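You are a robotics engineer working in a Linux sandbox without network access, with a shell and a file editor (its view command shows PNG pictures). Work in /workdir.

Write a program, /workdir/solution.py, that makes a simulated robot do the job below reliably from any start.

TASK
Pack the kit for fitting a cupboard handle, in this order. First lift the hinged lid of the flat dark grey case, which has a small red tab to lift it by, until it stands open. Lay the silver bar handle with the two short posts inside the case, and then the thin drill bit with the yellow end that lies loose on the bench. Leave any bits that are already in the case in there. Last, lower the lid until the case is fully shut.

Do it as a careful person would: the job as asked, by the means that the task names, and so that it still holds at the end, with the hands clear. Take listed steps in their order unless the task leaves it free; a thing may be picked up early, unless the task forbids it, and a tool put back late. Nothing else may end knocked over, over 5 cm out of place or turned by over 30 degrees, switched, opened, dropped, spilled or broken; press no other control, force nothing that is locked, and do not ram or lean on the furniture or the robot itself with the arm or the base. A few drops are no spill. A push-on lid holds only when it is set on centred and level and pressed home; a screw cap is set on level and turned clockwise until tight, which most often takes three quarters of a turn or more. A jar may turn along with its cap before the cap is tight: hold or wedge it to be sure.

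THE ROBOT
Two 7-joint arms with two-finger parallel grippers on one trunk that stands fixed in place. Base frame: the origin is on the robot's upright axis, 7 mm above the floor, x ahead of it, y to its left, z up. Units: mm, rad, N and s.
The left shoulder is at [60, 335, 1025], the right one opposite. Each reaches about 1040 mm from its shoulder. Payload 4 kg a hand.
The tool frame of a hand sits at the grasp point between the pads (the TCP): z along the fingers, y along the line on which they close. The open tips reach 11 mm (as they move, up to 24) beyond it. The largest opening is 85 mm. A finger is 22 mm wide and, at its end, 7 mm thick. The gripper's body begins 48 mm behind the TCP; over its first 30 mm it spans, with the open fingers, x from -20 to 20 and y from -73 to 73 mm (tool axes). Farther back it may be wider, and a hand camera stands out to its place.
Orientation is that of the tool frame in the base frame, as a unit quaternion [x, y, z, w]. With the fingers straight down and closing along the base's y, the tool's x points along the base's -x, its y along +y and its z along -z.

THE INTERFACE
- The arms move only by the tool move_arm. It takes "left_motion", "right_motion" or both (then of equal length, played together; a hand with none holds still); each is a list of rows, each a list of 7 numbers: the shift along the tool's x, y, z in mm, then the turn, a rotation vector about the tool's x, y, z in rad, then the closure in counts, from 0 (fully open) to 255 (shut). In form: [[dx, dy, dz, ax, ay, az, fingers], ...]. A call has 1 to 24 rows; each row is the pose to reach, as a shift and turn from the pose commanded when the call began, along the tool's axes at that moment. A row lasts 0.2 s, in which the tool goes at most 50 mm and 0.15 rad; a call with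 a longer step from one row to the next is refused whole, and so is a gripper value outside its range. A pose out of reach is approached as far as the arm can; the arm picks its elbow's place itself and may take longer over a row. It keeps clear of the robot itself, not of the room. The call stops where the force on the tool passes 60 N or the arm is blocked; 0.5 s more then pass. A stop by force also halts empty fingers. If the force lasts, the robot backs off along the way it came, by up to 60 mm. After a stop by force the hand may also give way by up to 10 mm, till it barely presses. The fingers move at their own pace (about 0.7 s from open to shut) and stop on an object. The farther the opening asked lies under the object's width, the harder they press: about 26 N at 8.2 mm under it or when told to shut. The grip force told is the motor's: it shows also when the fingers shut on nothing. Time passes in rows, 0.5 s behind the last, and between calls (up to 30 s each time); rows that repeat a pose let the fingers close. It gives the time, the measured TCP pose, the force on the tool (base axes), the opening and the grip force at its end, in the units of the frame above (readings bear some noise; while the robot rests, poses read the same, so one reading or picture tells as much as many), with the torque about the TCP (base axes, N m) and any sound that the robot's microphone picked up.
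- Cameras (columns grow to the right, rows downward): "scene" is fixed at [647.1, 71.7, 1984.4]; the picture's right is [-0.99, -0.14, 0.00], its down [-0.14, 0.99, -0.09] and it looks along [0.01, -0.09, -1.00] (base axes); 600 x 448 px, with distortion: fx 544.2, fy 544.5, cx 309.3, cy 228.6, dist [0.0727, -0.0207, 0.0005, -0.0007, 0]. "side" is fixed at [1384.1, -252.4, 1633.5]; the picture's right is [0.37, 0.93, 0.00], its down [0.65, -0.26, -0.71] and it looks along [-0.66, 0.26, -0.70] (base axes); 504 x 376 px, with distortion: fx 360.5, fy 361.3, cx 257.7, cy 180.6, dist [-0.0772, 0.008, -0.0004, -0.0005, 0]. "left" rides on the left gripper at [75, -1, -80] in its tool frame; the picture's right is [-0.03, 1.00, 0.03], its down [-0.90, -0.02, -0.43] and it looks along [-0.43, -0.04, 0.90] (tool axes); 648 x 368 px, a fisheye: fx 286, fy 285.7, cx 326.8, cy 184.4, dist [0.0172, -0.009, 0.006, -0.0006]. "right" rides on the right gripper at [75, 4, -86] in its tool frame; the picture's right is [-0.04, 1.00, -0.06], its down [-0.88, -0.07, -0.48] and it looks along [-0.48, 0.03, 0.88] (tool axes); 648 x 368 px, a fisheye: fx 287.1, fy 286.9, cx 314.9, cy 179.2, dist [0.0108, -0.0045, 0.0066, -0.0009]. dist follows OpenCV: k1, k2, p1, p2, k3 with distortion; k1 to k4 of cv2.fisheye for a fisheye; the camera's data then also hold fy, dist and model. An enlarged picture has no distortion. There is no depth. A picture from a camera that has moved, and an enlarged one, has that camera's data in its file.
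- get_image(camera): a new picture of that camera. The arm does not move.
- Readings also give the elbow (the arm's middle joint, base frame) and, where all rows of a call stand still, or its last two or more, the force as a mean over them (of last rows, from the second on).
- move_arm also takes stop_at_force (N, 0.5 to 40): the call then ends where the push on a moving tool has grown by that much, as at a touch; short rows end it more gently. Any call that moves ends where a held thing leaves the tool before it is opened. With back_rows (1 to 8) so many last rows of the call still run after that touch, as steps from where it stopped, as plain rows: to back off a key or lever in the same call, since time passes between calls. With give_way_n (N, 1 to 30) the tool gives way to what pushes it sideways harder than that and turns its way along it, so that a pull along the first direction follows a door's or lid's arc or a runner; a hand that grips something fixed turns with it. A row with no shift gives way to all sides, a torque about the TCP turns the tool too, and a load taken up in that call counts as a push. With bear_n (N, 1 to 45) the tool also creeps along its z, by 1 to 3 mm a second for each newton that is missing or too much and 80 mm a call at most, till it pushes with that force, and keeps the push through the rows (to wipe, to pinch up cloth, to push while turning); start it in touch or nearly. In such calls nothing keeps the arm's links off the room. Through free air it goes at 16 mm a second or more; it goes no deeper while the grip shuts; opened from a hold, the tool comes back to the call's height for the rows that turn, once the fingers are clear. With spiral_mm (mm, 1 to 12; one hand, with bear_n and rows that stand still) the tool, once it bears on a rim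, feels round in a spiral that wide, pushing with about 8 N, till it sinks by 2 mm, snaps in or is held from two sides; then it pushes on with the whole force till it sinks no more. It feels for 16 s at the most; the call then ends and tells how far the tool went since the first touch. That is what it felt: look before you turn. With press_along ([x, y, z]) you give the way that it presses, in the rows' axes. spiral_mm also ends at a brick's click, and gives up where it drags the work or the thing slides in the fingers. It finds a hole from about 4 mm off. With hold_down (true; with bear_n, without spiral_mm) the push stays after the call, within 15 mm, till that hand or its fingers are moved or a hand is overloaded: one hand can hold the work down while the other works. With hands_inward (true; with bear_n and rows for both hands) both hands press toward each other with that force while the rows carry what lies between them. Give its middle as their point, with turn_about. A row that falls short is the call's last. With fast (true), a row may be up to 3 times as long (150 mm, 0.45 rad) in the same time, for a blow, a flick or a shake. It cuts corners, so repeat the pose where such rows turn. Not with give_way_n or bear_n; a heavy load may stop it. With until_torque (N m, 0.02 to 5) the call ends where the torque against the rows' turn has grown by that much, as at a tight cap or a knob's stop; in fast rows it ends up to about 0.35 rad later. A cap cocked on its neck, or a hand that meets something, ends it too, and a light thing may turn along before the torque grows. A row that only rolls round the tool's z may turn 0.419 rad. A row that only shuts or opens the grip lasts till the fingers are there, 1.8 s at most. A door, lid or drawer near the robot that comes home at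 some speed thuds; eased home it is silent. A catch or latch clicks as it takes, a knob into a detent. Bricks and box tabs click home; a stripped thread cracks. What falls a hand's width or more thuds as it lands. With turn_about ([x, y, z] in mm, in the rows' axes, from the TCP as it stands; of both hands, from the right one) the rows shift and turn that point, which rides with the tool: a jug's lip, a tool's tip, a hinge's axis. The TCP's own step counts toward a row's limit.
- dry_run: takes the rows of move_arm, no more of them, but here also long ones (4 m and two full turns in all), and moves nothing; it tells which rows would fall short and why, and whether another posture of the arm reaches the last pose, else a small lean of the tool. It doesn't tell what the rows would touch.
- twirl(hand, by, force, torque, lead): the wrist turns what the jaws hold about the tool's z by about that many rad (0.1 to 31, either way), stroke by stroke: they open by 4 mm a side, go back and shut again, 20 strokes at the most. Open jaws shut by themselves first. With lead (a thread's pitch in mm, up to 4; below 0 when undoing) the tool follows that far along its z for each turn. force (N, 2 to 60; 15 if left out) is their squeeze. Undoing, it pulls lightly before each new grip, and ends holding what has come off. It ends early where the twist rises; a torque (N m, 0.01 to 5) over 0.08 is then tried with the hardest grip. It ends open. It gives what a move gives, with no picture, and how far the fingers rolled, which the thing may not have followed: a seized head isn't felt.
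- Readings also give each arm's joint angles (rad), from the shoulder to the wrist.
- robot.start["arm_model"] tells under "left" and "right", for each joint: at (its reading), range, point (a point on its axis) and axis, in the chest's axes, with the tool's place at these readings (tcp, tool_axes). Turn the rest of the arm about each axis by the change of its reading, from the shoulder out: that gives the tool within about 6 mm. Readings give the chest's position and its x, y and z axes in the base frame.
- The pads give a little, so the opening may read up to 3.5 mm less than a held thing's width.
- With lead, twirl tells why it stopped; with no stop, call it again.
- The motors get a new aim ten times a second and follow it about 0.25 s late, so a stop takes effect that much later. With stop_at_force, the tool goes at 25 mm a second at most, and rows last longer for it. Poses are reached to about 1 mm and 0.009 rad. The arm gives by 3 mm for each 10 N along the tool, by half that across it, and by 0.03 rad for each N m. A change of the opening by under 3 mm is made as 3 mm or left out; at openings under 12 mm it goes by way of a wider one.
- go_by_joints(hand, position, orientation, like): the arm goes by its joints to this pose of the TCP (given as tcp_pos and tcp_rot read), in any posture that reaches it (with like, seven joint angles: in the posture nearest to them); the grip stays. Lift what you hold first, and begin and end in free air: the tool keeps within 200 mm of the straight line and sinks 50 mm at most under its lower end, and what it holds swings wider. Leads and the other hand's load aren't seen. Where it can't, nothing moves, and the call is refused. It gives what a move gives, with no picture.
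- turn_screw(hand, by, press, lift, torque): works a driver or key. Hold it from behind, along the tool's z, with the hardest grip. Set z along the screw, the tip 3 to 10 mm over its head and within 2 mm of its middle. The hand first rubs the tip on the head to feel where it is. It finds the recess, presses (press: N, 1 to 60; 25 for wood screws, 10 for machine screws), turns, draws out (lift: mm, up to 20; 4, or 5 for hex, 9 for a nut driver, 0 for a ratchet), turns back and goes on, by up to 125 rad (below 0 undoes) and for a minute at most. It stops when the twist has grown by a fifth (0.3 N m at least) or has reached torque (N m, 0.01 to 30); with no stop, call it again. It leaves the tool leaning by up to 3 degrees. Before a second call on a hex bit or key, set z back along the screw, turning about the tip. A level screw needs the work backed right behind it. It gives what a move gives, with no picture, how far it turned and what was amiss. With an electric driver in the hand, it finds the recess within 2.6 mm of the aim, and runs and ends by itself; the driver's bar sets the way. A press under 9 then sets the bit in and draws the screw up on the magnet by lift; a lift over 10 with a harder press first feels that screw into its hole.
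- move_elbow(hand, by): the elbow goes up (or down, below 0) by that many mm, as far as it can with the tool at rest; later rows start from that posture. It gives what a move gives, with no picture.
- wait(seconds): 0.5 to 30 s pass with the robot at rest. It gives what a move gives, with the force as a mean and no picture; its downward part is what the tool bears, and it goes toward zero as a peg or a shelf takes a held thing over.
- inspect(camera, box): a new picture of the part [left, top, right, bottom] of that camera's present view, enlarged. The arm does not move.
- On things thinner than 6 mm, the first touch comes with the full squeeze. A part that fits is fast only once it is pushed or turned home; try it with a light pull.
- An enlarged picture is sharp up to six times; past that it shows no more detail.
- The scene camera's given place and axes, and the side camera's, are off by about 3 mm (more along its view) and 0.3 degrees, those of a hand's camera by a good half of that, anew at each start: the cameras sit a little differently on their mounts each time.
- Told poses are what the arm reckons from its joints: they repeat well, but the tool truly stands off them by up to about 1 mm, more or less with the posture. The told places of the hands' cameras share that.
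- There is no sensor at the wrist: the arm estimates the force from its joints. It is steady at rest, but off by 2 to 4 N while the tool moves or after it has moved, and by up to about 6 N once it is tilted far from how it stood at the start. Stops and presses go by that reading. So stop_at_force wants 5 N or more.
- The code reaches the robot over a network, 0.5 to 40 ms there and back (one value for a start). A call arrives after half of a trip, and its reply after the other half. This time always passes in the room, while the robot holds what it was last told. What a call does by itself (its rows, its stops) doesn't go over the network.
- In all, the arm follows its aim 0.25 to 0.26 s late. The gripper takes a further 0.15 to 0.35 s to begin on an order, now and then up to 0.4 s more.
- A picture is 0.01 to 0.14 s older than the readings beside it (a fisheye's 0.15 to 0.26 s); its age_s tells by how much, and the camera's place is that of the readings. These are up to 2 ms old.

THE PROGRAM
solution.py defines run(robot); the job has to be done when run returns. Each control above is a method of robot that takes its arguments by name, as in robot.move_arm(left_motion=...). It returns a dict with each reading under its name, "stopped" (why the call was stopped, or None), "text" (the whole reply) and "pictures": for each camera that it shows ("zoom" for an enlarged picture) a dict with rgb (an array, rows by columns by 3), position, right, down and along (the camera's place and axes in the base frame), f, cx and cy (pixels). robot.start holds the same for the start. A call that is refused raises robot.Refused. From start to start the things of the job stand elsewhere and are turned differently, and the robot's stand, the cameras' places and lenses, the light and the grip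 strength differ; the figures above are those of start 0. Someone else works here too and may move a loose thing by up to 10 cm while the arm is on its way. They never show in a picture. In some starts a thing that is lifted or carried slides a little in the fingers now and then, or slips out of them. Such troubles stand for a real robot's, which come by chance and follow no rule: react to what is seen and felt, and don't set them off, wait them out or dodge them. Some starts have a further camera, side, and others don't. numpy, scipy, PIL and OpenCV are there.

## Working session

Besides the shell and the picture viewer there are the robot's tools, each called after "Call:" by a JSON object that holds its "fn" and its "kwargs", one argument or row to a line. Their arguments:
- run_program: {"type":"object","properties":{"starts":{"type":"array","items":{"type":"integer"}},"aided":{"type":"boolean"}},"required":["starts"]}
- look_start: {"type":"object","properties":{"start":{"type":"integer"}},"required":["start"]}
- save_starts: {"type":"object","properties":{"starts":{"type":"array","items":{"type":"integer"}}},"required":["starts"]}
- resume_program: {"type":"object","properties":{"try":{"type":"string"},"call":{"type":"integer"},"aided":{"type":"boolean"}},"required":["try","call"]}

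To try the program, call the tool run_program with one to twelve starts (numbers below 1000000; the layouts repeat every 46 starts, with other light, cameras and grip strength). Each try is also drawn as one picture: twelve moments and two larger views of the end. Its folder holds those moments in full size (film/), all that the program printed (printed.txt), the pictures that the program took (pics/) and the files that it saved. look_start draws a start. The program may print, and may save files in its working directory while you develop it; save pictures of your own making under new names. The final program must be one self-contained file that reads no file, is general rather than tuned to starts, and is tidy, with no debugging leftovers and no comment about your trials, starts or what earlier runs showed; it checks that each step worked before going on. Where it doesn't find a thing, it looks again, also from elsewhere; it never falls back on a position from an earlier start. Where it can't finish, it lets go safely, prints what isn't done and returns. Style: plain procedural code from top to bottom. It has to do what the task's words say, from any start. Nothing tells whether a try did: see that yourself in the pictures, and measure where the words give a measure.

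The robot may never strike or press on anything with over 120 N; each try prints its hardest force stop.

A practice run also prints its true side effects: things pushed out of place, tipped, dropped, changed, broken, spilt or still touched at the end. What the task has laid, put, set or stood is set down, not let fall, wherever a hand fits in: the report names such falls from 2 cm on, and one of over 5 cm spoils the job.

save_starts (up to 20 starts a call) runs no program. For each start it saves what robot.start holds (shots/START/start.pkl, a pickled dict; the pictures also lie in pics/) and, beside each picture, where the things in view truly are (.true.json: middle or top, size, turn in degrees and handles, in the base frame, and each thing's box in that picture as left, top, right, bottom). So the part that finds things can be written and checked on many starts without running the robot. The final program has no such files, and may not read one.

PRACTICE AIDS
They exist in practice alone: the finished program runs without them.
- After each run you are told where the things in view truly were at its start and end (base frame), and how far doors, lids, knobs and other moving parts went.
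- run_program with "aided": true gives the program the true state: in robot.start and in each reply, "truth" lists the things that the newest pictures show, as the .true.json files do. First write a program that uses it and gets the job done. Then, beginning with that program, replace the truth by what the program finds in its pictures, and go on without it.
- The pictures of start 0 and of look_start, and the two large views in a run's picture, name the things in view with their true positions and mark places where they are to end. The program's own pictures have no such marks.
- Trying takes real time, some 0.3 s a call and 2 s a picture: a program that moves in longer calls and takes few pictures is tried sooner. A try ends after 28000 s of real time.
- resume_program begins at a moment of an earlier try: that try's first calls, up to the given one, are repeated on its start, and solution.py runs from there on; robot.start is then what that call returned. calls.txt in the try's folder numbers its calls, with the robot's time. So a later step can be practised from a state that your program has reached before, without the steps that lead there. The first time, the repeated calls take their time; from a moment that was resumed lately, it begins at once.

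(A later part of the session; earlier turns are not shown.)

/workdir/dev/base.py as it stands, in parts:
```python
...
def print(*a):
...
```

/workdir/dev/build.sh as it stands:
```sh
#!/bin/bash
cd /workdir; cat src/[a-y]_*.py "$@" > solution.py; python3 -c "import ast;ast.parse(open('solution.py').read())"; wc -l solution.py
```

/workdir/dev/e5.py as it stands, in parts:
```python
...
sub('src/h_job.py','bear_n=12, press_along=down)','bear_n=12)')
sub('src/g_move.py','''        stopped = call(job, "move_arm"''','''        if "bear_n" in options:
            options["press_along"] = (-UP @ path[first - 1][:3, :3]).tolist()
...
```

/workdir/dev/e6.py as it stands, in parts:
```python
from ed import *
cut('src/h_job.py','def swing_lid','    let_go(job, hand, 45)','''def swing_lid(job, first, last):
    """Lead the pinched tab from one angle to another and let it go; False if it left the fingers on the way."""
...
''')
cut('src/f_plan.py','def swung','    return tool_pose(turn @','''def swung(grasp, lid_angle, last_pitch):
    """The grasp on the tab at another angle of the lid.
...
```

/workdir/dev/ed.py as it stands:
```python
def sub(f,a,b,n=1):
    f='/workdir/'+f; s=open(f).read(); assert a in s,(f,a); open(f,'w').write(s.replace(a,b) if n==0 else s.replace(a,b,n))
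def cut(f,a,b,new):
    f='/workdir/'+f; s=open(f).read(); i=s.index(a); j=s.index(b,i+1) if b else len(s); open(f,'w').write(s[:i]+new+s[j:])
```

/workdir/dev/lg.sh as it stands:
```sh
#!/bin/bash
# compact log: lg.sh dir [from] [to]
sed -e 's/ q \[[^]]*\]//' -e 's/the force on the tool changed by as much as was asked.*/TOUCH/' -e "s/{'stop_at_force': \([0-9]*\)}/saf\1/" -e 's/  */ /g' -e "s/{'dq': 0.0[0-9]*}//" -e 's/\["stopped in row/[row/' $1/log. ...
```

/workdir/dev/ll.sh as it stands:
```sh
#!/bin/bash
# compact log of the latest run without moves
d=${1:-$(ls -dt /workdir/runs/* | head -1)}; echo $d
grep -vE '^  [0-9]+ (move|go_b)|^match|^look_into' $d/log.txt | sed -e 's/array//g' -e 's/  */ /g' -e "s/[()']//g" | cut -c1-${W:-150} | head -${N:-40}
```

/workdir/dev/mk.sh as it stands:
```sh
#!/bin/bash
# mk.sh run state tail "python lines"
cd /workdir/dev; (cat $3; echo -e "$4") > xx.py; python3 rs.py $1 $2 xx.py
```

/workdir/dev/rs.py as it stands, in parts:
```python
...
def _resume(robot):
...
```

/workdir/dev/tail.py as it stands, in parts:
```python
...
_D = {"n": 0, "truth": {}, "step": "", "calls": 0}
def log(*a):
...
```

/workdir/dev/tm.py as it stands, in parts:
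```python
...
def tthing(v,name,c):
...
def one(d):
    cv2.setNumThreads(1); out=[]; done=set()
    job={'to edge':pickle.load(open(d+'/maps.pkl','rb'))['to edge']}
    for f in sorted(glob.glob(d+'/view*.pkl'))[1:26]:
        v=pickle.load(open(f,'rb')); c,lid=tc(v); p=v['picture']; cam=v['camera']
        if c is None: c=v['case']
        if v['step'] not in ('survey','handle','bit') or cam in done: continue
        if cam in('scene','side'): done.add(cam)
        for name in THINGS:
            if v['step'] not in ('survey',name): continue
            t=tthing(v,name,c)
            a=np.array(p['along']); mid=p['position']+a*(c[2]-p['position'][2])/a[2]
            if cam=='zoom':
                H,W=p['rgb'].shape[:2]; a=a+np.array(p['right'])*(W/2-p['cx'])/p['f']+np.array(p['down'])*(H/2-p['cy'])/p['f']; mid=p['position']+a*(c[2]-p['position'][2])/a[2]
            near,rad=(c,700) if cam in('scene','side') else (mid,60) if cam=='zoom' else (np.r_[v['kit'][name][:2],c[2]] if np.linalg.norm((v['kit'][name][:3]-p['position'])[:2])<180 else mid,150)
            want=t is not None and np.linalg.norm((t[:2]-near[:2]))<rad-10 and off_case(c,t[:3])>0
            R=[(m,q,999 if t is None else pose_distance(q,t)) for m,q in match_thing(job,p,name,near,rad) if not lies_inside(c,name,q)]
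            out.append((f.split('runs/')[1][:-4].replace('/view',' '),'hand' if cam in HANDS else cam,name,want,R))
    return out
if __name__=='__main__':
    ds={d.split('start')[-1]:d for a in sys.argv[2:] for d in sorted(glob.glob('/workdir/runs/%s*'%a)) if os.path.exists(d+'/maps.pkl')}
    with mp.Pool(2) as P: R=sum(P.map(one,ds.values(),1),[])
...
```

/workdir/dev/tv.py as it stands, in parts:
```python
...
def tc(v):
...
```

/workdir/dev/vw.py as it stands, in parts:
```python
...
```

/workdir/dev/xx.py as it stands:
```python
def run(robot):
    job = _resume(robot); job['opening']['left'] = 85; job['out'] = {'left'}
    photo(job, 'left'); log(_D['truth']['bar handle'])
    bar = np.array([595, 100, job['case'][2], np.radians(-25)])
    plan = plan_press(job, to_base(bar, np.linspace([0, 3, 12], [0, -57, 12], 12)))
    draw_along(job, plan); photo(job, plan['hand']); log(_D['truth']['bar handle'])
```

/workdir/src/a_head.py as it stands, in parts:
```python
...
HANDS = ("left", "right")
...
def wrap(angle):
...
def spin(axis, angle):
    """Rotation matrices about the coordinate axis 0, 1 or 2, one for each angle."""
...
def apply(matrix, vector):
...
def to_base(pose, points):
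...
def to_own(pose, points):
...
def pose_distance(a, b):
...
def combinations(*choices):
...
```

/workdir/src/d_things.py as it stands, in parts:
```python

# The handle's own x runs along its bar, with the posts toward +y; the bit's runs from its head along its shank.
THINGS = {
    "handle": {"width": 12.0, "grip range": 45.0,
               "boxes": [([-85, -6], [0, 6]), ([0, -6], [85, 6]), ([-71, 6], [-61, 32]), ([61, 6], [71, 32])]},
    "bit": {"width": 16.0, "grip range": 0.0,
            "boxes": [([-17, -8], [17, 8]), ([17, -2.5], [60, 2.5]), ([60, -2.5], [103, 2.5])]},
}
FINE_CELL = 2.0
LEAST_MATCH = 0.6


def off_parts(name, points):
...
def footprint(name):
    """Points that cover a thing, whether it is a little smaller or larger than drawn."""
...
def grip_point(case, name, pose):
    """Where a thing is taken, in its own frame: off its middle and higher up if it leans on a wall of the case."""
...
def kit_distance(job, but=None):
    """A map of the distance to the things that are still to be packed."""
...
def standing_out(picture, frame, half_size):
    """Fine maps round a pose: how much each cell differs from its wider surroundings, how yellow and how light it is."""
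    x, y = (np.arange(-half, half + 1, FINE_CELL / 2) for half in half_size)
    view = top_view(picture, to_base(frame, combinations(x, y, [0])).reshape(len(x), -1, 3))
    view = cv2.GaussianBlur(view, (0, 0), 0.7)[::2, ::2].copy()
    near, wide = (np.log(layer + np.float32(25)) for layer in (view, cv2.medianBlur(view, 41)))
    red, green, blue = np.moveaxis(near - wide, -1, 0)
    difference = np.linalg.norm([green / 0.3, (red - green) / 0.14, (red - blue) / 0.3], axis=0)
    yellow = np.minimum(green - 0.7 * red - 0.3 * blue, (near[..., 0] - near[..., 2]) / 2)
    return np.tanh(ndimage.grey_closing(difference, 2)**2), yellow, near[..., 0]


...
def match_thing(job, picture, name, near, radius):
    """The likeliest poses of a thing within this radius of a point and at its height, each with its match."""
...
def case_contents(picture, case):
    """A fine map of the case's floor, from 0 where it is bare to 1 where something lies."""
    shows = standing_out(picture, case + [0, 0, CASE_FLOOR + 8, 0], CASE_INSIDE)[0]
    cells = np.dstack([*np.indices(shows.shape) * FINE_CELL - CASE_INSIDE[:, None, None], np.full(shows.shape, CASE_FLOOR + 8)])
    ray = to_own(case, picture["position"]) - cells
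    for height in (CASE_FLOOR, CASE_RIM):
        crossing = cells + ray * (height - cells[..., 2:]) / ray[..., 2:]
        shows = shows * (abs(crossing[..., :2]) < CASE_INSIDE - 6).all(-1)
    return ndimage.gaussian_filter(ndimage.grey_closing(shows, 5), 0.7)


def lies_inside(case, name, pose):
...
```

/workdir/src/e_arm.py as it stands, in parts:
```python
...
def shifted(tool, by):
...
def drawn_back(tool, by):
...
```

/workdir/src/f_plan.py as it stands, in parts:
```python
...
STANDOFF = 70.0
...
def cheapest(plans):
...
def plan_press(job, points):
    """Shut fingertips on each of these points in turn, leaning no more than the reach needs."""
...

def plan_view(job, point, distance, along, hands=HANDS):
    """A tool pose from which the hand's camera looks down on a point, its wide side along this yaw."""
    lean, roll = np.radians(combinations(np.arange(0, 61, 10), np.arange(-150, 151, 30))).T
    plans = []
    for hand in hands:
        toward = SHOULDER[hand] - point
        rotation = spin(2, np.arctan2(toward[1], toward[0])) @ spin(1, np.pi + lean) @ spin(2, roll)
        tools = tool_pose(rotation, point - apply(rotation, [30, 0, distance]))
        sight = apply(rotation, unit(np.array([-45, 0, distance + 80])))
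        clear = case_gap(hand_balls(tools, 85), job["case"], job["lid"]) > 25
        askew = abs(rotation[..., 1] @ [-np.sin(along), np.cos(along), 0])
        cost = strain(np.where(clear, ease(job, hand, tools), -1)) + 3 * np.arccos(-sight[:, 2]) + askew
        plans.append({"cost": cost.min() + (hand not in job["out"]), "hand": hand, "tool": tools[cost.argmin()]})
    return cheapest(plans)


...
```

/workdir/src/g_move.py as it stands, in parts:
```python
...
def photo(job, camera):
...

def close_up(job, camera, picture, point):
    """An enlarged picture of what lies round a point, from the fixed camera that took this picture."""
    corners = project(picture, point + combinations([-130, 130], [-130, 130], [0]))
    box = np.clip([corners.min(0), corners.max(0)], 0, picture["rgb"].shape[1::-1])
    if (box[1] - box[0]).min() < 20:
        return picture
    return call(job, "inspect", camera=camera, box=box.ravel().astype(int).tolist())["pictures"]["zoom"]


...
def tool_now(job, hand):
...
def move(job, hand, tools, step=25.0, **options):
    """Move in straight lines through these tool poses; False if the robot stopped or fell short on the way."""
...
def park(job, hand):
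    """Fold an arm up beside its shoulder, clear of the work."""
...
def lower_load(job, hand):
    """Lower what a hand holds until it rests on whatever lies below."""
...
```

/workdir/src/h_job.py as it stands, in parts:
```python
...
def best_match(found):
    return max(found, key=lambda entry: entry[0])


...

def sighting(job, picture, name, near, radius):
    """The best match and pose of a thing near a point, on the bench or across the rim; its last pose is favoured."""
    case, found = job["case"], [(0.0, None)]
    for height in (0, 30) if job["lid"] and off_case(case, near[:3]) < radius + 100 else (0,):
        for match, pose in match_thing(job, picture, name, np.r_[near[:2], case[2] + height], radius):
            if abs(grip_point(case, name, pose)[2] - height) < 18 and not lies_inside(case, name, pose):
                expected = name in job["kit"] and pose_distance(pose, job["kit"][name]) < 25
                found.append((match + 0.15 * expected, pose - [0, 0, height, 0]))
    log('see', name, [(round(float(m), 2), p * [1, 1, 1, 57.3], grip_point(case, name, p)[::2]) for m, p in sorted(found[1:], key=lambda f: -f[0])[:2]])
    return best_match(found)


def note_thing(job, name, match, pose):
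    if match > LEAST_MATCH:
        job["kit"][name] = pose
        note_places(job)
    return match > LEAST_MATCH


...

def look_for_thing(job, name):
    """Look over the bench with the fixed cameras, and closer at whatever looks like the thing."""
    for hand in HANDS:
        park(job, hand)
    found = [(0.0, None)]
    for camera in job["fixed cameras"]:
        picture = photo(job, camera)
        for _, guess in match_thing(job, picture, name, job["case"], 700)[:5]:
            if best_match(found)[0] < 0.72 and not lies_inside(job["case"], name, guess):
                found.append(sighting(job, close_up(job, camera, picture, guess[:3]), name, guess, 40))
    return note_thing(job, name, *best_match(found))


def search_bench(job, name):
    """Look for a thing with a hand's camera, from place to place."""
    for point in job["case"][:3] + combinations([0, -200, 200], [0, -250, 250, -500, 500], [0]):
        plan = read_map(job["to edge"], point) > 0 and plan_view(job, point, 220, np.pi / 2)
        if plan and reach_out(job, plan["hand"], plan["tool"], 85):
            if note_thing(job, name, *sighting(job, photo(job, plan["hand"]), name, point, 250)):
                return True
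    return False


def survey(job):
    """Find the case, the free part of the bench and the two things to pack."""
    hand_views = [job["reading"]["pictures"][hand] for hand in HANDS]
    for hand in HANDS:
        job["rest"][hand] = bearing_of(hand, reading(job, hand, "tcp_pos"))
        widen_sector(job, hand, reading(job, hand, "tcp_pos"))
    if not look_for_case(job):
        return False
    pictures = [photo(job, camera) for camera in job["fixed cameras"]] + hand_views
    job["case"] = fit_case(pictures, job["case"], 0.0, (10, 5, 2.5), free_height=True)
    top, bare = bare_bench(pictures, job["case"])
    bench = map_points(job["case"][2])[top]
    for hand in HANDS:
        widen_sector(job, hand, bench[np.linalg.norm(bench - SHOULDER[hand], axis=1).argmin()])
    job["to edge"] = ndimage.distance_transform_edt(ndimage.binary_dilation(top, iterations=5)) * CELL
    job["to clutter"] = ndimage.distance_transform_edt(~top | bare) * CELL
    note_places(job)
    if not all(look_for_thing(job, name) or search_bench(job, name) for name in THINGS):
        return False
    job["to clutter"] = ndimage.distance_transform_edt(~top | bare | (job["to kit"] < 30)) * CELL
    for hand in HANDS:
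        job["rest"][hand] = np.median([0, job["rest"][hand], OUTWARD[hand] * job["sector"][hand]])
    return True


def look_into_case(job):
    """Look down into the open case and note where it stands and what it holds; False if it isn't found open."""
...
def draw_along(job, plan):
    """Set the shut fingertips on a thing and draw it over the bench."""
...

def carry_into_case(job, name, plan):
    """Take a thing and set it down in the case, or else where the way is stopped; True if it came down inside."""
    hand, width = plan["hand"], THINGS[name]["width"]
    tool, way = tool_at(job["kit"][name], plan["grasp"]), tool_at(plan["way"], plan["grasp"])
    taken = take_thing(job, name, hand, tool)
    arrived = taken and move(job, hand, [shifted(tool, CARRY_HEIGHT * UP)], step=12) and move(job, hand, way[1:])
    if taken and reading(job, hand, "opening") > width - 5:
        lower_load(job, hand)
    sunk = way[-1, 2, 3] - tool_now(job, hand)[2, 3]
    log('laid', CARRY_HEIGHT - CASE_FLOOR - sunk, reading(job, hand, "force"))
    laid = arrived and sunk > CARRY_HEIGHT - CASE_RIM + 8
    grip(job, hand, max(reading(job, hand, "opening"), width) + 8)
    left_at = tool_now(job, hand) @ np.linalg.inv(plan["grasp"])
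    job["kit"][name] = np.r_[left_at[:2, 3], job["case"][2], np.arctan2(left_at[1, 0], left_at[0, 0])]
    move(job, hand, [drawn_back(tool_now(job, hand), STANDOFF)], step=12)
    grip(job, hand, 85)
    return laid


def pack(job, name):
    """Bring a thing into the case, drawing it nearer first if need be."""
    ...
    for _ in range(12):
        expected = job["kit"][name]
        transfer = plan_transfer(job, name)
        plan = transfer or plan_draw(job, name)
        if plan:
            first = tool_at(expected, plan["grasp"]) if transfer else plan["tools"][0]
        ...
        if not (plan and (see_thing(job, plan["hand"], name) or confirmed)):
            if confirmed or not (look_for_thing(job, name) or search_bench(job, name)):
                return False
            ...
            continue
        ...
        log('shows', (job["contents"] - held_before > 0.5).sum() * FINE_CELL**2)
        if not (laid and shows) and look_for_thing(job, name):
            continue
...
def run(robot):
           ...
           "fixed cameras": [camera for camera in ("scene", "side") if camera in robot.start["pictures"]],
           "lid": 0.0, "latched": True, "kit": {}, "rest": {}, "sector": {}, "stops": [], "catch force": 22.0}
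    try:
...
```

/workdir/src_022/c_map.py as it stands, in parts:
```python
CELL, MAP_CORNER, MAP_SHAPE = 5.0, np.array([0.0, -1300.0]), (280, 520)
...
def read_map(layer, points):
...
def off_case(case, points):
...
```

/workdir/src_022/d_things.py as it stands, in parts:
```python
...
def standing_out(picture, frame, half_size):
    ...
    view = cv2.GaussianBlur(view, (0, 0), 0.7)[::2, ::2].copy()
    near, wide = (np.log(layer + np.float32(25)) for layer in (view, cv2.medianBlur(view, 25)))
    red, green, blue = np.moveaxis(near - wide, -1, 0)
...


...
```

```bash
cd /workdir/dev; python3 - <<'E'
from ed import *
sub('src/d_things.py','cv2.medianBlur(view, 41)','cv2.medianBlur(view, 25)')
cut('src/d_things.py','# The handle\'s own x','FINE_CELL = ','''# The handle's own x runs along its bar, with the posts toward +y; the bit's runs from its head along its shank.
KIT = ("handle", "bit")
BAR, POSTS = [([-85, -6], [0, 6]), ([0, -6], [85, 6])], [([-71, 6], [-61, 32]), ([61, 6], [71, 32])]
THINGS = {
    "handle": {"width": 12.0, "grip range": 45.0, "boxes": BAR + POSTS},
    "upturned handle": {"width": 12.0, "grip range": 45.0, "boxes": BAR},
    "bit": {"width": 16.0, "grip range": 0.0,
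            "boxes": [([-17, -8], [17, 8]), ([17, -2.5], [60, 2.5]), ([60, -2.5], [103, 2.5])]},
}
''')
sub('src/h_job.py','for name in THINGS):','for name in KIT):')
E
cat > tb.py <<'E'
from lib import *
import multiprocessing as mp, os
from tv import tc
from tm import tthing
def one(d):
    cv2.setNumThreads(1); out=[]; done=set(); M=pickle.load(open(d+'/maps.pkl','rb'))
    job={'to edge':M['to edge']}
    for f in sorted(glob.glob(d+'/view*.pkl'))[1:40]:
        v=pickle.load(open(f,'rb')); c,lid=tc(v); p=v['picture']; cam=v['camera']
        if c is None: c=v['case']
        if cam in HANDS or (cam,v['step']) in done: continue
        if cam in('scene','side'): done.add((cam,v['step']))
        t=tthing(v,'handle',c); b=tthing(v,'bit',c)
        if cam=='zoom':
            a=np.array(p['along']);H,W=p['rgb'].shape[:2]; a=a+np.array(p['right'])*(W/2-p['cx'])/p['f']+np.array(p['down'])*(H/2-p['cy'])/p['f']; mid=p['position']+a*(c[2]-p['position'][2])/a[2]
        near,rad=(c,700) if cam in('scene','side') else (mid,60)
        for m,q in match_thing(job,p,'upturned handle',near,rad):
            if lies_inside(c,'upturned handle',q): continue
            P=to_base(q,footprint('upturned handle'))
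            out.append((round(m,2),f.split('runs/')[1][:-4].replace('/view',' '),cam,999 if t is None else int(np.linalg.norm((q-t)[:2])),round((read_map(M['to clutter'],P)<=5).mean(),2),999 if b is None else int(off_parts('bit',to_own(b,q[:3])).min()),int(off_case(c,q[:3])),int(read_map(M['to edge'],q))))
    return out
if __name__=='__main__':
    ds={d.split('start')[-1]:d for a in sys.argv[1:] for d in sorted(glob.glob('/workdir/runs/%s*'%a)) if os.path.exists(d+'/maps.pkl')}
    with mp.Pool(2) as P: R=sum(P.map(one,ds.values(),1),[])
    pickle.dump(R,open('tb.pkl','wb'))
    for cam in ('scene','side','zoom'):
        S=sorted([r for r in R if r[2]==cam],reverse=True)
        print(cam,'true',np.percentile([r[0] for r in S if r[3]<15],[5,25,50]))
        for lab,c in (('clutter',lambda r:r[4]>.5),('bit',lambda r:r[5]<10),('other',lambda r:r[4]<=.5 and r[5]>=10)):
            print(' ',lab,*[(float(r[0]),r[1].replace('start',''),float(r[4]),r[6],r[7]) for r in S if r[3]>70 and c(r)][:5])
E
timeout 570 python3 tb.py 024 025 034
```

```text
scene true [0.7  0.77 0.83]
  clutter (0.81, '025_22 02', 0.66, 102, 314) (0.78, '034_32 02', 0.72, 139, 314) (0.77, '034_32 11', 0.72, 74, 314) (0.73, '025_25 02', 0.65, 497, 238) (0.72, '025_25 13', 0.65, 467, 238)
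  bit (0.64, '025_24 02', 0.0, 194, 110) (0.64, '024_11 02', 0.0, 217, 115) (0.63, '024_11 16', 0.0, 244, 120) (0.63, '024_11 16', 0.0, 244, 115) (0.63, '024_11 11', 0.0, 247, 115)
  other (0.87, '034_32 02', 0.0, -1, 206) (0.81, '034_33 02', 0.0, 6, 295) (0.77, '024_16 02', 0.0, -15, 265) (0.76, '025_15 02', 0.0, -3, 125) (0.74, '034_28 16', 0.0, 0, 5)
side true [0.55 0.69 0.74]
  clutter (0.83, '034_42 03', 0.52, 157, 275) (0.79, '025_22 03', 0.8, 110, 299) (0.77, '025_26 03', 0.61, 102, 395) (0.76, '034_39 03', 0.78, 144, 210) (0.75, '025_18 03', 0.68, 223, 210)
  bit (0.63, '025_13 03', 0.0, 213, 160) (0.6, '025_18 03', 0.0, 190, 135) (0.59, '025_18 03', 0.0, 187, 140) (0.58, '034_37 03', 0.14, 130, 101) (0.58, '025_26 03', 0.0, 327, 105)
  other (0.77, '025_20 03', 0.0, 0, 185) (0.7, '024_16 03', 0.0, -6, 355) (0.67, '034_41 03', 0.0, -1, 285) (0.63, '034_29 03', 0.0, -2, 270) (0.62, '034_36 03', 0.0, -58, 200)
zoom true [0.61 0.8  0.83]
  clutter (0.68, '025_24 29', 0.78, 326, 322) (0.67, '025_24 39', 0.78, 327, 322) (0.67, '025_24 39', 0.78, 325, 325) (0.67, '025_24 29', 0.78, 325, 325) (0.54, '025_24 33', 0.81, 291, 357)
  bit (0.7, '025_15 07', 0.0, 295, 32) (0.7, '024_11 07', 0.0, 221, 111) (0.68, '025_14 08', 0.0, 190, 245) (0.67, '025_24 07', 0.0, 191, 110) (0.67, '025_21 07', 0.0, 145, 80)
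  other (0.43, '034_31 07', 0.0, 227, 105) (0.43, '025_14 07', 0.0, 6, 390) (0.38, '025_24 27', 0.0, 4, 191) (0.36, '025_24 37', 0.0, 4, 191) (0.31, '025_23 07', 0.0, 190, 115)
```

```bash
cd /workdir/dev; python3 - <<'E'
from ed import *
cut('src/h_job.py','def sighting(','def note_thing(','''def sighting(job, picture, name, near, radius, shape=None):
    """The best match and pose of a thing near a point, on the bench or across the rim of the case.

    Once the thing is known, its last pose is favoured and the places of other things count against a match.
    """
    case, found = job["case"], [(0.0, None)]
    taken = np.minimum(job["to clutter"], kit_distance(job, but=name)) <= CELL
    for height in (0, 30) if job["lid"] and not shape and off_case(case, near[:3]) < radius + 100 else (0,):
        for match, pose in match_thing(job, picture, shape or name, np.r_[near[:2], case[2] + height], radius):
            if name in job["kit"]:
                match += 0.15 * (pose_distance(pose, job["kit"][name]) < 25)
                match -= 0.3 * read_map(taken, to_base(pose, footprint(shape or name))).mean()
            if abs(grip_point(case, name, pose)[2] - height) < 18 and not lies_inside(case, name, pose):
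                found.append((match, pose - [0, 0, height, 0]))
    log('see', shape or name, [(round(float(m), 2), p * [1, 1, 1, 57.3], grip_point(case, name, p)[::2]) for m, p in sorted(found[1:], key=lambda f: -f[0])[:2]])
    return best_match(found)


''')
cut('src/h_job.py','def look_for_thing(','def search_bench(','''def look_for_thing(job, name):
    """Look over the bench with the fixed cameras, and closer at whatever looks like the thing."""
    for hand in HANDS:
        park(job, hand)
    for camera in job["fixed cameras"]:
        picture, found = photo(job, camera), [(0.0, None)]
        for _, guess in match_thing(job, picture, name, job["case"], 700)[:5]:
            if best_match(found)[0] < 0.72 and not lies_inside(job["case"], name, guess):
                found.append(sighting(job, close_up(job, camera, picture, guess[:3], 130), name, guess, 40))
        if note_thing(job, name, *best_match(found)):
            return True
    return False


def look_for_upturned(job):
    """A handle that has fallen may lie with its posts up, so that only its bar shows from above."""
    last = job["kit"]["handle"]
    picture = close_up(job, "scene", photo(job, "scene"), last[:3], 190)
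    match, pose = sighting(job, picture, "handle", last, 120, "upturned handle")
    if match <= LEAST_MATCH or off_case(job["case"], pose[:3]) < 3:
        return False
    pose[3] = last[3] + wrap(2 * (pose[3] - last[3])) / 2
    return note_thing(job, "handle", match, pose)


def look_again(job, name):
    return look_for_thing(job, name) or name == "handle" and name in job["fallen"] and look_for_upturned(job)


''')
sub('src/g_move.py','def close_up(job, camera, picture, point):','def close_up(job, camera, picture, point, reach):')
sub('src/g_move.py','combinations([-130, 130], [-130, 130], [0])','combinations([-reach, reach], [-reach, reach], [0])')
sub('src/h_job.py','if confirmed or not (look_for_thing(job, name) or search_bench(job, name)):','if confirmed or not (look_again(job, name) or search_bench(job, name)):')
sub('src/h_job.py','if not (laid and shows) and look_for_thing(job, name):','if not (laid and shows) and (look_for_thing if shows else look_again)(job, name):')
sub('src/h_job.py','''def carry_into_case(''','''def lay_posts_flat(job, hand, grasp):
    """Run the open fingers along the laid handle to a post, and push that over should it stand up."""
    end = np.copysign(POSTS[1][0][0], grasp[0, 2])
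    steps = np.array([[0, 0, 18], [end, 0, 18], [end, 40, 18], [end, 30, 30]])
    move(job, hand, shifted(tool_now(job, hand), apply(spin(2, job["kit"]["handle"][3]), steps)), step=5, stop_at_force=10)


def carry_into_case(''')
sub('src/h_job.py','''        lower_load(job, hand)
    sunk =''','''        lower_load(job, hand)
    elif taken:
        job["fallen"].add(name)
    sunk =''')
sub('src/h_job.py','''np.arctan2(left_at[1, 0], left_at[0, 0])]
''','''np.arctan2(left_at[1, 0], left_at[0, 0])]
    if laid and name == "handle" and name in job["fallen"]:
        lay_posts_flat(job, hand, plan["grasp"])
''')
sub('src/h_job.py','"kit": {}, "rest"','"kit": {}, "fallen": set(), "rest"')
E
cat rs.py; ./mk.sh 034_start39 handle x3.py "WANT=15; NAME='handle'"
```

```text
# rs.py run state tail : builds a solution that resumes from a saved state
import sys,pickle,zlib,base64,os
d=open('/workdir/runs/%s/state_%s.pkl'%(sys.argv[1],sys.argv[2]),'rb').read()
open('/tmp/state.py','w').write('''
import zlib, base64
def _resume(robot):
    _init(robot); s = _pk.loads(zlib.decompress(base64.b64decode(%r))); _D['old'] = s['old'] or []; _D['step'] = %r; _D['maps'] = 1
    job = {k: (v.astype(float) if k.startswith('to ') else v) for k, v in s['job'].items()}; job['robot'] = robot; job.setdefault('latched', not job['lid']); job['reading'] = dict(robot.start)
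    call(job, 'wait', seconds=0.5)
    return job
'''%(base64.b64encode(zlib.compress(d)),sys.argv[2]))
os.system('/workdir/dev/build.sh dev/tail.py /tmp/state.py dev/'+sys.argv[3]); print('call',pickle.loads(d)['calls'])
1658 solution.py
call 61
```

```bash
cd /workdir/dev; sed -i "s/job\['reading'\] = dict(robot.start)/job['reading'] = dict(robot.start); job.setdefault('fallen', set())/" rs.py; ./mk.sh 034_start39 handle x3.py "WANT=15; NAME='handle'"
```

```text
1658 solution.py
call 61
```

Call:
{"fn": "resume_program", "kwargs": {
  "try": "034_start39",
  "call": 61,
  "aided": true
}}

```text
start 39: the program ran to its end; ended at 212 s after 33 calls; force stops 0; side effects: bit case was pushed out of place; picture: runs/038_start39/film.png
truly, at the start (base frame, mm): bit case lid middle [540.0, 408.0, 890.0], turned to -0.0 degrees (shut 0.0, open 100.0); bar handle middle [770.0, 84.0, 856.0], turned -87.0 degrees; bit case top [540.0, 410.0, 854.0], turned -16.0 degrees; drill bit middle [565.0, -158.0, 858.0], turned 4.0 degrees; bit case middle [540.0, 410.0, 868.0], turned -16.0 degrees
truly, at the end (base frame, mm): bit case lid middle [544.0, 332.0, 976.0], turned to 99.5 degrees (shut 0.0, open 100.0); bar handle middle [528.0, 206.0, 864.0], turned 178.0 degrees; bit case top [541.0, 242.0, 854.0], turned -2.0 degrees; drill bit middle [565.0, -158.0, 858.0], turned 4.0 degrees; drill bit middle [551.0, 225.0, 861.0], turned -1.0 degrees; bit case middle [541.0, 242.0, 868.0], turned -2.0 degrees; drill bit middle [532.0, 259.0, 861.0], turned -2.0 degrees; drill bit middle [553.0, 293.0, 861.0], turned -2.0 degrees
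truly, parts that move: bit case lid turns from 0 (shut) to 100 (open) degrees: -0 at the start, -0 to 99.5 on the way, 99.5 at the end
True
```

```bash
cd /workdir; N=70 dev/ll.sh
```

```text
/workdir/runs/038_start39
=== STEP handle
plan_transfer [handle] {cost: 4.38, hand: left, grasp: [0.17, 0.14, -0.98], way: [529.6, 194.6, 901.7, 357.2]} 0.6s
 PIC 1 left T case [541. 242. 850. -92.] lid 99.5 H [759. 83.4 850. -87. ] B [ 522.1 -161. 850. 4. ]
see handle [1.02, [755.9, 85. , 849.7, 272.7], [0., 0.], 0.27, [815.5, 153.2, 849.7, 14.3], [0., 0.]]
NOTE emulated
laid 63.136078512451945 [ 2.8 -0.4 0.3]
carry_into_case [handle] -> False case [540.1 245.2 849.7 -92.8] real 55
 PIC 2 left T case [541. 242. 850. -92.] lid 99.5 H [579.3 68.6 850. -31. ] B [ 522.1 -161. 850. 4. ]
see handle [0.85, [589.8, 88.9, 849.7, 148.4], [0., 0.], 0.3, [480.2, 129.5, 849.7, 175.3], [0., 0.]]
plan_transfer [handle] {cost: 4.72, hand: left, grasp: [0.17, 0.14, -0.98], way: [529.6, 194.6, 901.7, -2.8]} 0.6s
 PIC 3 left T case [541. 242. 850. -92.] lid 99.5 H [579.3 68.6 850. -31. ] B [ 522.1 -161. 850. 4. ]
see handle [0.9, [588.7, 89.4, 849.7, 149.7], [0., 0.], 0.4, [578.6, 96.4, 849.7, 152.2], [0., 0.]]
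laid 1.9360785124518998 [ 2.7 -0.6 1.5]
carry_into_case [handle] -> True case [540.1 245.2 849.7 -92.8] real 141
 PIC 4 left T case [541. 242. 850. -92.] lid 99.5 H [528.4 217. 854. 178. ] B [ 522.1 -161. 850. 4. ]
shows 3144.0
```

```bash
cd /workdir/dev; python3 vw.py 038_start39 2 3 4; python3 -c "
import pickle
for n in (2,4):
    v=pickle.load(open('/workdir/runs/038_start39/view%02d.pkl'%n,'rb')); print([t for t in v['truth'] if t['name']=='bar handle'])"; cd ..; W=150 dev/lg.sh runs/038_start39 30 42
```

```text
[{'name': 'bar handle', 'centre': [585.0, 78.0, 856.0], 'size': [158.0, 35.0, 13.0], 'yaw': -31.0, 'tilt': 180, 'foot_top_z': [850.0, 863.0]}]
[{'name': 'bar handle', 'centre': [528.0, 206.0, 864.0], 'size': [158.0, 35.0, 13.0], 'yaw': 178.0, 'tilt': 168, 'foot_top_z': [854.0, 874.0]}]
 22 move l n1 t176 [591.6 91.2 878.1] F [-0.7 0.2 2.5] w 11.0 20.8 
 23 move l n5 t177 [592.3 91.9 929.1] F [-1.8 0. -2.5] w 11.0 21.0 
 24 move l n24 t183 [530.2 186.3 929.2] F [ 1. -1.3 -0.9] w 11.0 21.1 
 25 move l n1 t184 [526.9 190.6 929. ] F [ 0.4 0.4 -0.2] w 11.0 20.2 
 26 move l n22 t188 [527.5 190.6 882.9] F [ 2.7 -0.6 1.5] w 11.0 21.2 saf7 [row 18 (left hand): TOUCH
laid 1.9360785124518998 [ 2.7 -0.6 1.5]
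 27 move l n1 t189 [526.5 190.8 883.1] F [2.2 1.3 0.7] w 20.5 0.1 
 28 move l n24 t194 [589.6 219.8 901.1] F [1.4 0. 0.7] w 20.5 0.1 saf10 
 29 move l n6 t196 [589.5 217.9 913.5] F [ 0.6 -0.5 0.1] w 20.5 0.0 saf10 
 30 move l n6 t198 [576.4 208.4 981.5] F [ 1.1 0.1 -0.2] w 20.5 0.2 
 31 move l n1 t199 [576.5 208.3 981.4] F [ 1. 0.2 -0.1] w 85.1 0.1 
carry_into_case ['handle'] -> True case [540.1 245.2 849.7 -92.8] real 141
 32 go_b l n0 t212 [ 534.9 216. 1020.1] F [ 2. 0.8 -0.1] w 85.1 0.1  
```

View /workdir/dev/m0.png

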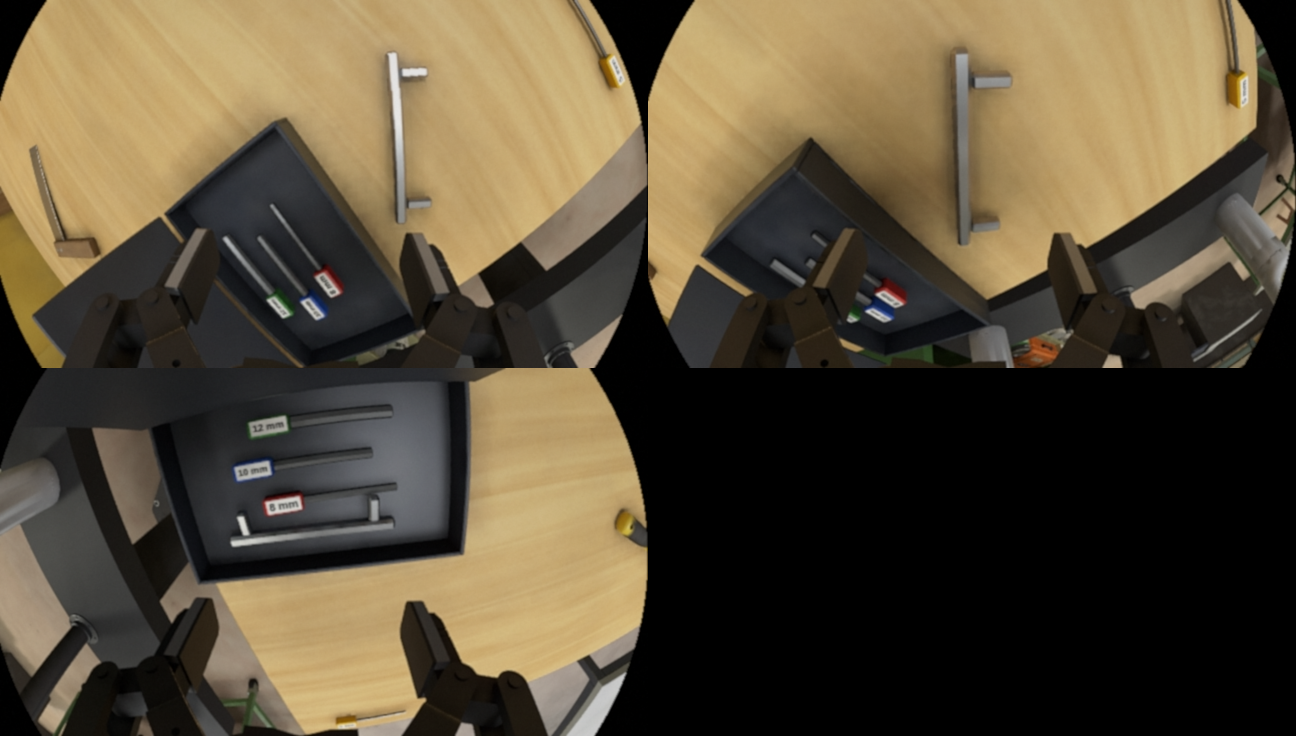

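```bash
cd /workdir/dev; cat > x5.py <<'E'
def run(robot):
    job = _resume(robot); job['opening']['left'] = 85; job['out'] = {'left'}; job['fallen'] = {'handle'}
    job['kit']['handle'] = np.array([590, 135, job['case'][2], np.radians(-25)])
    print(pack(job, 'handle'))
E
./mk.sh 034_start39 handle x5.py ""
```

```text
1647 solution.py
call 61
```

Call:
{"fn": "resume_program", "kwargs": {
  "try": "035_start39",
  "call": 76,
  "aided": true
}}

```text
start 39: the program ran to its end; ended at 272 s after 55 calls; force stops 0; side effects: bit case was pushed out of place; picture: runs/039_start39/film.png
truly, at the start (base frame, mm): bit case lid middle [540.0, 408.0, 890.0], turned to -0.0 degrees (shut 0.0, open 100.0); bar handle middle [770.0, 84.0, 856.0], turned -87.0 degrees; bit case top [540.0, 410.0, 854.0], turned -16.0 degrees; drill bit middle [565.0, -158.0, 858.0], turned 4.0 degrees; bit case middle [540.0, 410.0, 868.0], turned -16.0 degrees
truly, at the end (base frame, mm): bit case lid middle [544.0, 332.0, 976.0], turned to 99.5 degrees (shut 0.0, open 100.0); bar handle middle [528.0, 216.0, 872.0], turned 11.0 degrees; bit case top [541.0, 242.0, 854.0], turned -2.0 degrees; drill bit middle [565.0, -158.0, 858.0], turned 4.0 degrees; drill bit middle [552.0, 233.0, 861.0], turned 8.0 degrees; bit case middle [541.0, 242.0, 868.0], turned -2.0 degrees; drill bit middle [532.0, 259.0, 861.0], turned -2.0 degrees; drill bit middle [553.0, 293.0, 861.0], turned -2.0 degrees
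truly, parts that move: bit case lid turns from 0 (shut) to 100 (open) degrees: -0 at the start, -0 to 99.5 on the way, 99.5 at the end
True
```

```bash
cd /workdir; N=90 W=130 dev/ll.sh | grep -v PIC
```

```text
/workdir/runs/039_start39
=== STEP handle
plan_transfer [handle] {cost: 2.27, hand: left, grasp: [0.0, 0.0, -1.0], way: [529.6, 194.6, 901.7, -2.8]} 0.6s
see handle [0.22, [586.1, 207.6, 849.7, -1.9], [45. , 29.5], 0.13, [655.6, 211.8, 849.7, 274.5], [40., 36.]]
see handle [0.5, [594.1, 95.4, 849.7, 155.1], [0., 0.]]
see handle [0.3, [500.6, 219.1, 849.7, 71.3], [-45., 36.], 0.28, [524.1, 193.2, 849.7, 110.2], [-25., 36.]]
see handle [0.24, [418.1, 229.3, 849.7, 267.3], [45., 36.], 0.24, [408.4, 229.1, 849.7, 267.3], [0., 0.]]
see handle [0.14, [ 570. , -167.7, 849.7, 7.4], [0., 0.], 0.03, [ 554.7, -184.8, 849.7, 210.9], [0., 0.]]
see handle [0.14, [ 570.8, -167.4, 849.7, 7.1], [0., 0.], 0.13, [ 568.1, -167.4, 849.7, 5. ], [0., 0.]]
see handle [0.45, [762.4, 578.3, 849.7, 63.8], [0., 0.], 0.03, [735.4, 589.5, 849.7, 245.2], [0., 0.]]
see handle [0.42, [398. , 329.2, 849.7, 114. ], [-40., 36.], 0.37, [411.1, 288.3, 849.7, 103.1], [-5., 36.]]
see handle [-0.02, [1018. , 78.2, 849.7, 62.3], [0., 0.], -0.08, [1034.8, 134. , 849.7, 155.8], [0., 0.]]
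see handle [0.42, [398.2, 330.4, 849.7, 114.6], [-35., 36.]]
see handle [0.4, [406. , 261.2, 849.7, 265.7], [0., 0.], 0.4, [411.7, 285.6, 849.7, 102.8], [-5., 36.]]
see upturned handle [0.86, [594.1, 93.3, 849.7, 154.9], [0., 0.], 0.14, [487.2, 159.7, 849.7, 174.1], [0., 0.]]
plan_transfer [handle] {cost: 3.15, hand: left, grasp: [0.17, 0.0, -0.98], way: [529.6, 194.6, 901.7, -2.8]} 0.6s
see handle [0.33, [592.1, 101.3, 849.7, 155. ], [0., 0.], 0.31, [536.9, 195.7, 849.7, 318.7], [40., 36.]]
see handle [0.49, [594.1, 95.5, 849.7, 155.2], [0., 0.]]
see handle [0.24, [408.5, 229. , 849.7, 267.3], [0., 0.], 0.24, [418.1, 229.2, 849.7, 267.4], [45., 36.]]
see handle [0.3, [500.8, 219.3, 849.7, 71.5], [-45., 36.], 0.28, [524.2, 193. , 849.7, 110.5], [-25., 36.]]
see handle [0.24, [408.5, 228.9, 849.7, 267.4], [0., 0.], 0.24, [418.1, 229. , 849.7, 267.3], [45., 36.]]
see handle [0.3, [501.4, 219.3, 849.7, 71.6], [-45., 36.], 0.28, [524.9, 193.6, 849.7, 110.3], [-25., 36.]]
see handle [0.45, [762.4, 578.3, 849.7, 63.8], [0., 0.], 0.03, [735.4, 589.6, 849.7, 245.3], [0., 0.]]
see handle [0.42, [398. , 330.9, 849.7, 114.6], [-40., 36.], 0.39, [410.4, 289.6, 849.7, 103.5], [-10., 36.]]
see handle [0.43, [398.1, 330.1, 849.7, 114.4], [-40., 36.]]
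see handle [0.21, [1029.5, 106. , 849.7, 337.2], [0., 0.], -0.02, [1017.9, 78.2, 849.7, 62.1], [0., 0.]]
see handle [0.43, [398.1, 330.3, 849.7, 114.5], [-35., 36.]]
see upturned handle [0.86, [594.4, 93. , 849.7, 154.6], [0., 0.]]
plan_transfer [handle] {cost: 3.15, hand: left, grasp: [0.17, 0.0, -0.98], way: [529.6, 194.6, 901.7, -2.8]} 0.6s
see handle [0.32, [592.7, 101.4, 849.7, 155. ], [0., 0.], 0.31, [537.3, 196.3, 849.7, 318.3], [40., 36.]]
laid 0.8544839733708613 [ 0. -0.1 0.6]
carry_into_case [handle] -> True case [540.1 245.2 849.7 -92.8] real 272
shows 1580.0
```

```bash
cd /workdir/dev; n=$(ls ../runs/039_start39/view*.pkl | wc -l); python3 vw.py 039_start39 $((n-1)) $n; python3 -c "
import pickle
for n in ($n-1,$n):
    v=pickle.load(open('/workdir/runs/039_start39/view%02d.pkl'%n,'rb')); print([t for t in v['truth'] if t['name']=='bar handle'])"; cd ..; W=150 dev/lg.sh runs/039_start39 | tail -18 | head -13
```

```text
[{'name': 'bar handle', 'centre': [595.0, 100.0, 868.0], 'size': [158.0, 35.0, 13.0], 'yaw': -25.0, 'tilt': 90, 'foot_top_z': [850.0, 885.0]}]
[{'name': 'bar handle', 'centre': [528.0, 216.0, 872.0], 'size': [158.0, 35.0, 13.0], 'yaw': 11.0, 'tilt': 90, 'foot_top_z': [854.0, 889.0]}]
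 43 move l n3 t240 [592.7 93.7 915.7] F [ 0.9 -0.3 1.6] w 36.1 0.0 
 44 move l n14 t243 [592.7 93.8 876. ] F [ 0.5 -2.5 -0.3] w 36.1 0.0 saf7 
 45 move l n1 t244 [592.7 93.8 876. ] F [ 0.6 -1.8 1.6] w 12.9 20.9 
 46 move l n5 t246 [592.8 93.8 927.6] F [ 0.6 -0.1 -2.1] w 12.9 21.3 
 47 move l n24 t251 [527.9 194.2 926.9] F [1.5 0. 0.2] w 12.5 20.8 
 48 move l n21 t255 [528.3 193.8 880.1] F [ 0. -0.1 0.6] w 12.5 20.8 saf7 [row 19 (left hand): TOUCH
laid 0.8544839733708613 [ 0. -0.1 0.6]
 49 move l n1 t256 [528.3 194.8 880.1] F [0.8 0.7 0.3] w 20.1 0.1 
 50 move l n24 t262 [589.6 222.5 897.2] F [ 0. -1.4 1.2] w 20.1 0.0 saf10 
 51 move l n6 t263 [590.6 221.6 909.9] F [ 0.3 0. -0.4] w 20.1 0.3 saf10 
 52 move l n6 t265 [577.4 222.3 978.7] F [ 0.7 -0.8 0.2] w 20.1 0.1 
 53 move l n1 t267 [577.5 222.2 978.5] F [ 0.7 -0.9 0.2] w 85.1 0.0 
carry_into_case ['handle'] -> True case [540.1 245.2 849.7 -92.8] real 272
```

View /workdir/dev/m0.png

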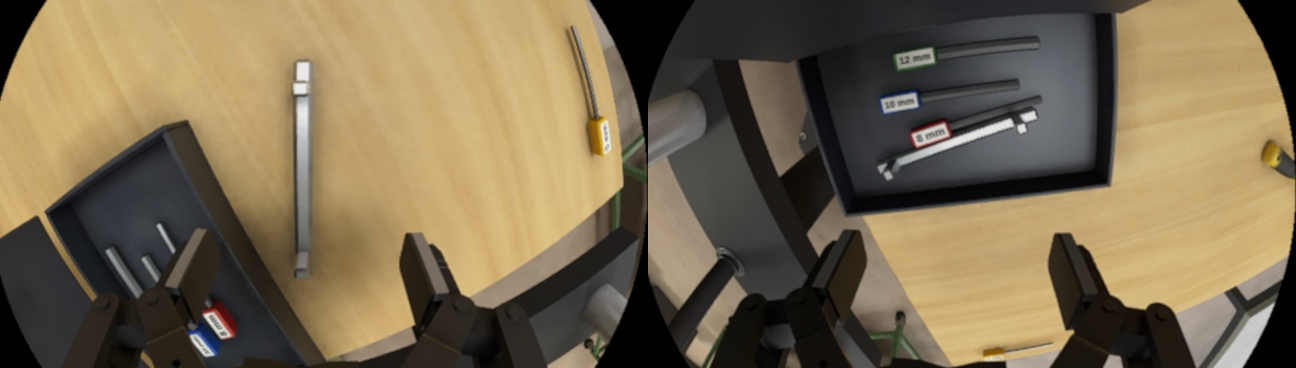

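```bash
cd /workdir/dev; python3 - <<'E'
from ed import *
sub('src/h_job.py','[[0, 0, 18], [end, 0, 18], [end, 40, 18], [end, 30, 30]]','[[0, 0, 28], [end, 0, 28], [end, 25, 27], [end, 42, 21], [end, 30, 30]]')
E
cat > x6.py <<'E'
def run(robot):
    job = _resume(robot); job['opening']['left'] = 20; job['out'] = {'left'}; job['fallen'] = {'handle'}
    job['kit']['handle'] = np.array([529.6, 194.6, job['case'][2], np.radians(-2.8)])
    lay_posts_flat(job, 'left', np.array([[0, 0, 1.0]])); move(job, 'left', [drawn_back(tool_now(job, 'left'), STANDOFF)], step=12)
    photo(job, 'left'); print(_D['truth']['bar handle'])
E
./mk.sh 034_start39 handle x6.py ""; grep -n "" ../runs/039_start39/calls.txt | sed -n '123,127p' | cut -c1-110
```

```text
1648 solution.py
call 61
123:123 251.1 s move_arm
124:124 255.3 s move_arm
125:125 256.4 s move_arm
126:126 261.8 s move_arm
127:127 263.4 s move_arm
```

Call:
{"fn": "resume_program", "kwargs": {
  "try": "039_start39",
  "call": 125,
  "aided": true
}}

```text
start 39: the program ran to its end; ended at 267 s after 5 calls; force stops 0; side effects: bit case was pushed out of place; picture: runs/040_start39/film.png
truly, at the start (base frame, mm): bit case lid middle [540.0, 408.0, 890.0], turned to -0.0 degrees (shut 0.0, open 100.0); bar handle middle [770.0, 84.0, 856.0], turned -87.0 degrees; bit case top [540.0, 410.0, 854.0], turned -16.0 degrees; drill bit middle [565.0, -158.0, 858.0], turned 4.0 degrees; bit case middle [540.0, 410.0, 868.0], turned -16.0 degrees
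truly, at the end (base frame, mm): bit case lid middle [544.0, 332.0, 976.0], turned to 99.5 degrees (shut 0.0, open 100.0); bar handle middle [528.0, 214.0, 872.0], turned 11.0 degrees; bit case top [541.0, 242.0, 854.0], turned -2.0 degrees; drill bit middle [565.0, -158.0, 858.0], turned 4.0 degrees; bit case middle [541.0, 242.0, 868.0], turned -2.0 degrees; drill bit middle [551.0, 235.0, 861.0], turned 9.0 degrees; drill bit middle [532.0, 259.0, 861.0], turned -2.0 degrees; drill bit middle [553.0, 293.0, 861.0], turned -2.0 degrees; try square middle [826.0, 542.0, 856.0], turned -27.0 degrees
truly, parts that move: bit case lid turns from 0 (shut) to 100 (open) degrees: -0 at the start, -0 to 99.5 on the way, 99.5 at the end
{'name': 'bar handle', 'centre': [528.0, 214.0, 872.0], 'size': [158.0, 35.0, 13.0], 'yaw': 11.0, 'tilt': 90, 'foot_top_z': [854.0, 889.0]}
```

```bash
cd /workdir/dev; python3 - <<'E'
from ed import *
cut('src/h_job.py','def lay_posts_flat(','def carry_into_case(','''def topple_handle(job):
    """A fallen handle may lie with its posts up, so that only its bar shows; a fingertip on a post then rolls it over."""
    for _ in range(3):
        for hand in HANDS:
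            park(job, hand)
        last = job["kit"]["handle"]
        picture = close_up(job, "scene", photo(job, "scene"), last[:3], 190)
        (flat, _), (upturned, pose) = (best_match(match_kit(job, picture, "handle", shape, last, 120))
                                       for shape in ("handle", "upturned handle"))
        log('see upturned', flat, upturned, pose)
        plan = upturned > max(LEAST_MATCH, flat + 0.15) and plan_topple(job, pose)
        if not (plan and draw_along(job, plan)):
            return
        job["kit"]["handle"] = pose


''')
sub('src/h_job.py','''    elif taken:
        job["fallen"].add(name)
''','')
sub('src/h_job.py','''    if laid and name == "handle" and name in job["fallen"]:
        lay_posts_flat(job, hand, plan["grasp"])
''','')
sub('src/h_job.py','"fallen": set(), ','')
cut('src/h_job.py','def look_for_upturned(','def search_bench(','')
sub('src/h_job.py','''            if confirmed or not (look_again(job, name) or''','''            if name == "handle":
                topple_handle(job)
            if confirmed or not (look_for_thing(job, name) or''')
sub('src/h_job.py','(look_for_thing if shows else look_again)(job, name)','look_for_thing(job, name)')
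sub('src/h_job.py','''            continue
        if not look_into_case(job):
''','''            continue
        if not laid and name == "handle":
            topple_handle(job)
        if not look_into_case(job):
''')
cut('src/h_job.py','def sighting(','def note_thing(','''def match_kit(job, picture, name, shape, near, radius):
    """Matches and poses for a thing that shows with this shape; once it is known, other things' places count against."""
    taken = (np.minimum(job["to clutter"], kit_distance(job, but=name)) <= CELL) & (name in job["kit"])
    return [(match - 0.3 * read_map(taken, to_base(pose, footprint(shape))).mean(), pose)
            for match, pose in match_thing(job, picture, shape, near, radius)]


def sighting(job, picture, name, near, radius):
    """The best match and pose of a thing near a point, on the bench or across the rim; its last pose is favoured."""
    case, found = job["case"], []
    for height in (0, 30) if job["lid"] and off_case(case, near[:3]) < radius + 100 else (0,):
        for match, pose in match_kit(job, picture, name, name, np.r_[near[:2], case[2] + height], radius):
            if abs(grip_point(case, name, pose)[2] - height) < 18 and not lies_inside(case, name, pose):
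                expected = name in job["kit"] and pose_distance(pose, job["kit"][name]) < 25
                found.append((match + 0.15 * expected, pose - [0, 0, height, 0]))
    log('see', name, [(round(float(m), 2), p * [1, 1, 1, 57.3], grip_point(case, name, p)[::2]) for m, p in sorted(found, key=lambda f: -f[0])[:2]])
    return best_match(found)


''')
sub('src/h_job.py','return max(found, key=lambda entry: entry[0])','return max(found, key=lambda entry: entry[0], default=(0.0, None))')
sub('src/h_job.py','picture, found = photo(job, camera), [(0.0, None)]','picture, found = photo(job, camera), []')
sub('src/f_plan.py','def plan_view(','''def plan_topple(job, pose):
    """Fingertips that draw the top of an upturned handle's post across its bar, away from the walls of the case."""
    top = POSTS[0][1][1] + 4
    strokes = [to_base(pose, np.linspace([x, 0, top], [x, y, top], 6)) for x, y in combinations([-63, 63], [-36, 36])]
    room = [abs(off_case(job["case"], stroke) + 4) for stroke in strokes]
    plans = [(plan_press(job, stroke), gap) for stroke, gap in zip(strokes, room) if gap.min() > 7 and gap[-1] > 20]
    return cheapest([{**plan, "cost": plan["cost"] + 20 / gap.min()} for plan, gap in plans if plan])


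def plan_view(''')
E
./mk.sh 034_start39 handle x5.py ""
```

```text
1651 solution.py
call 61
```

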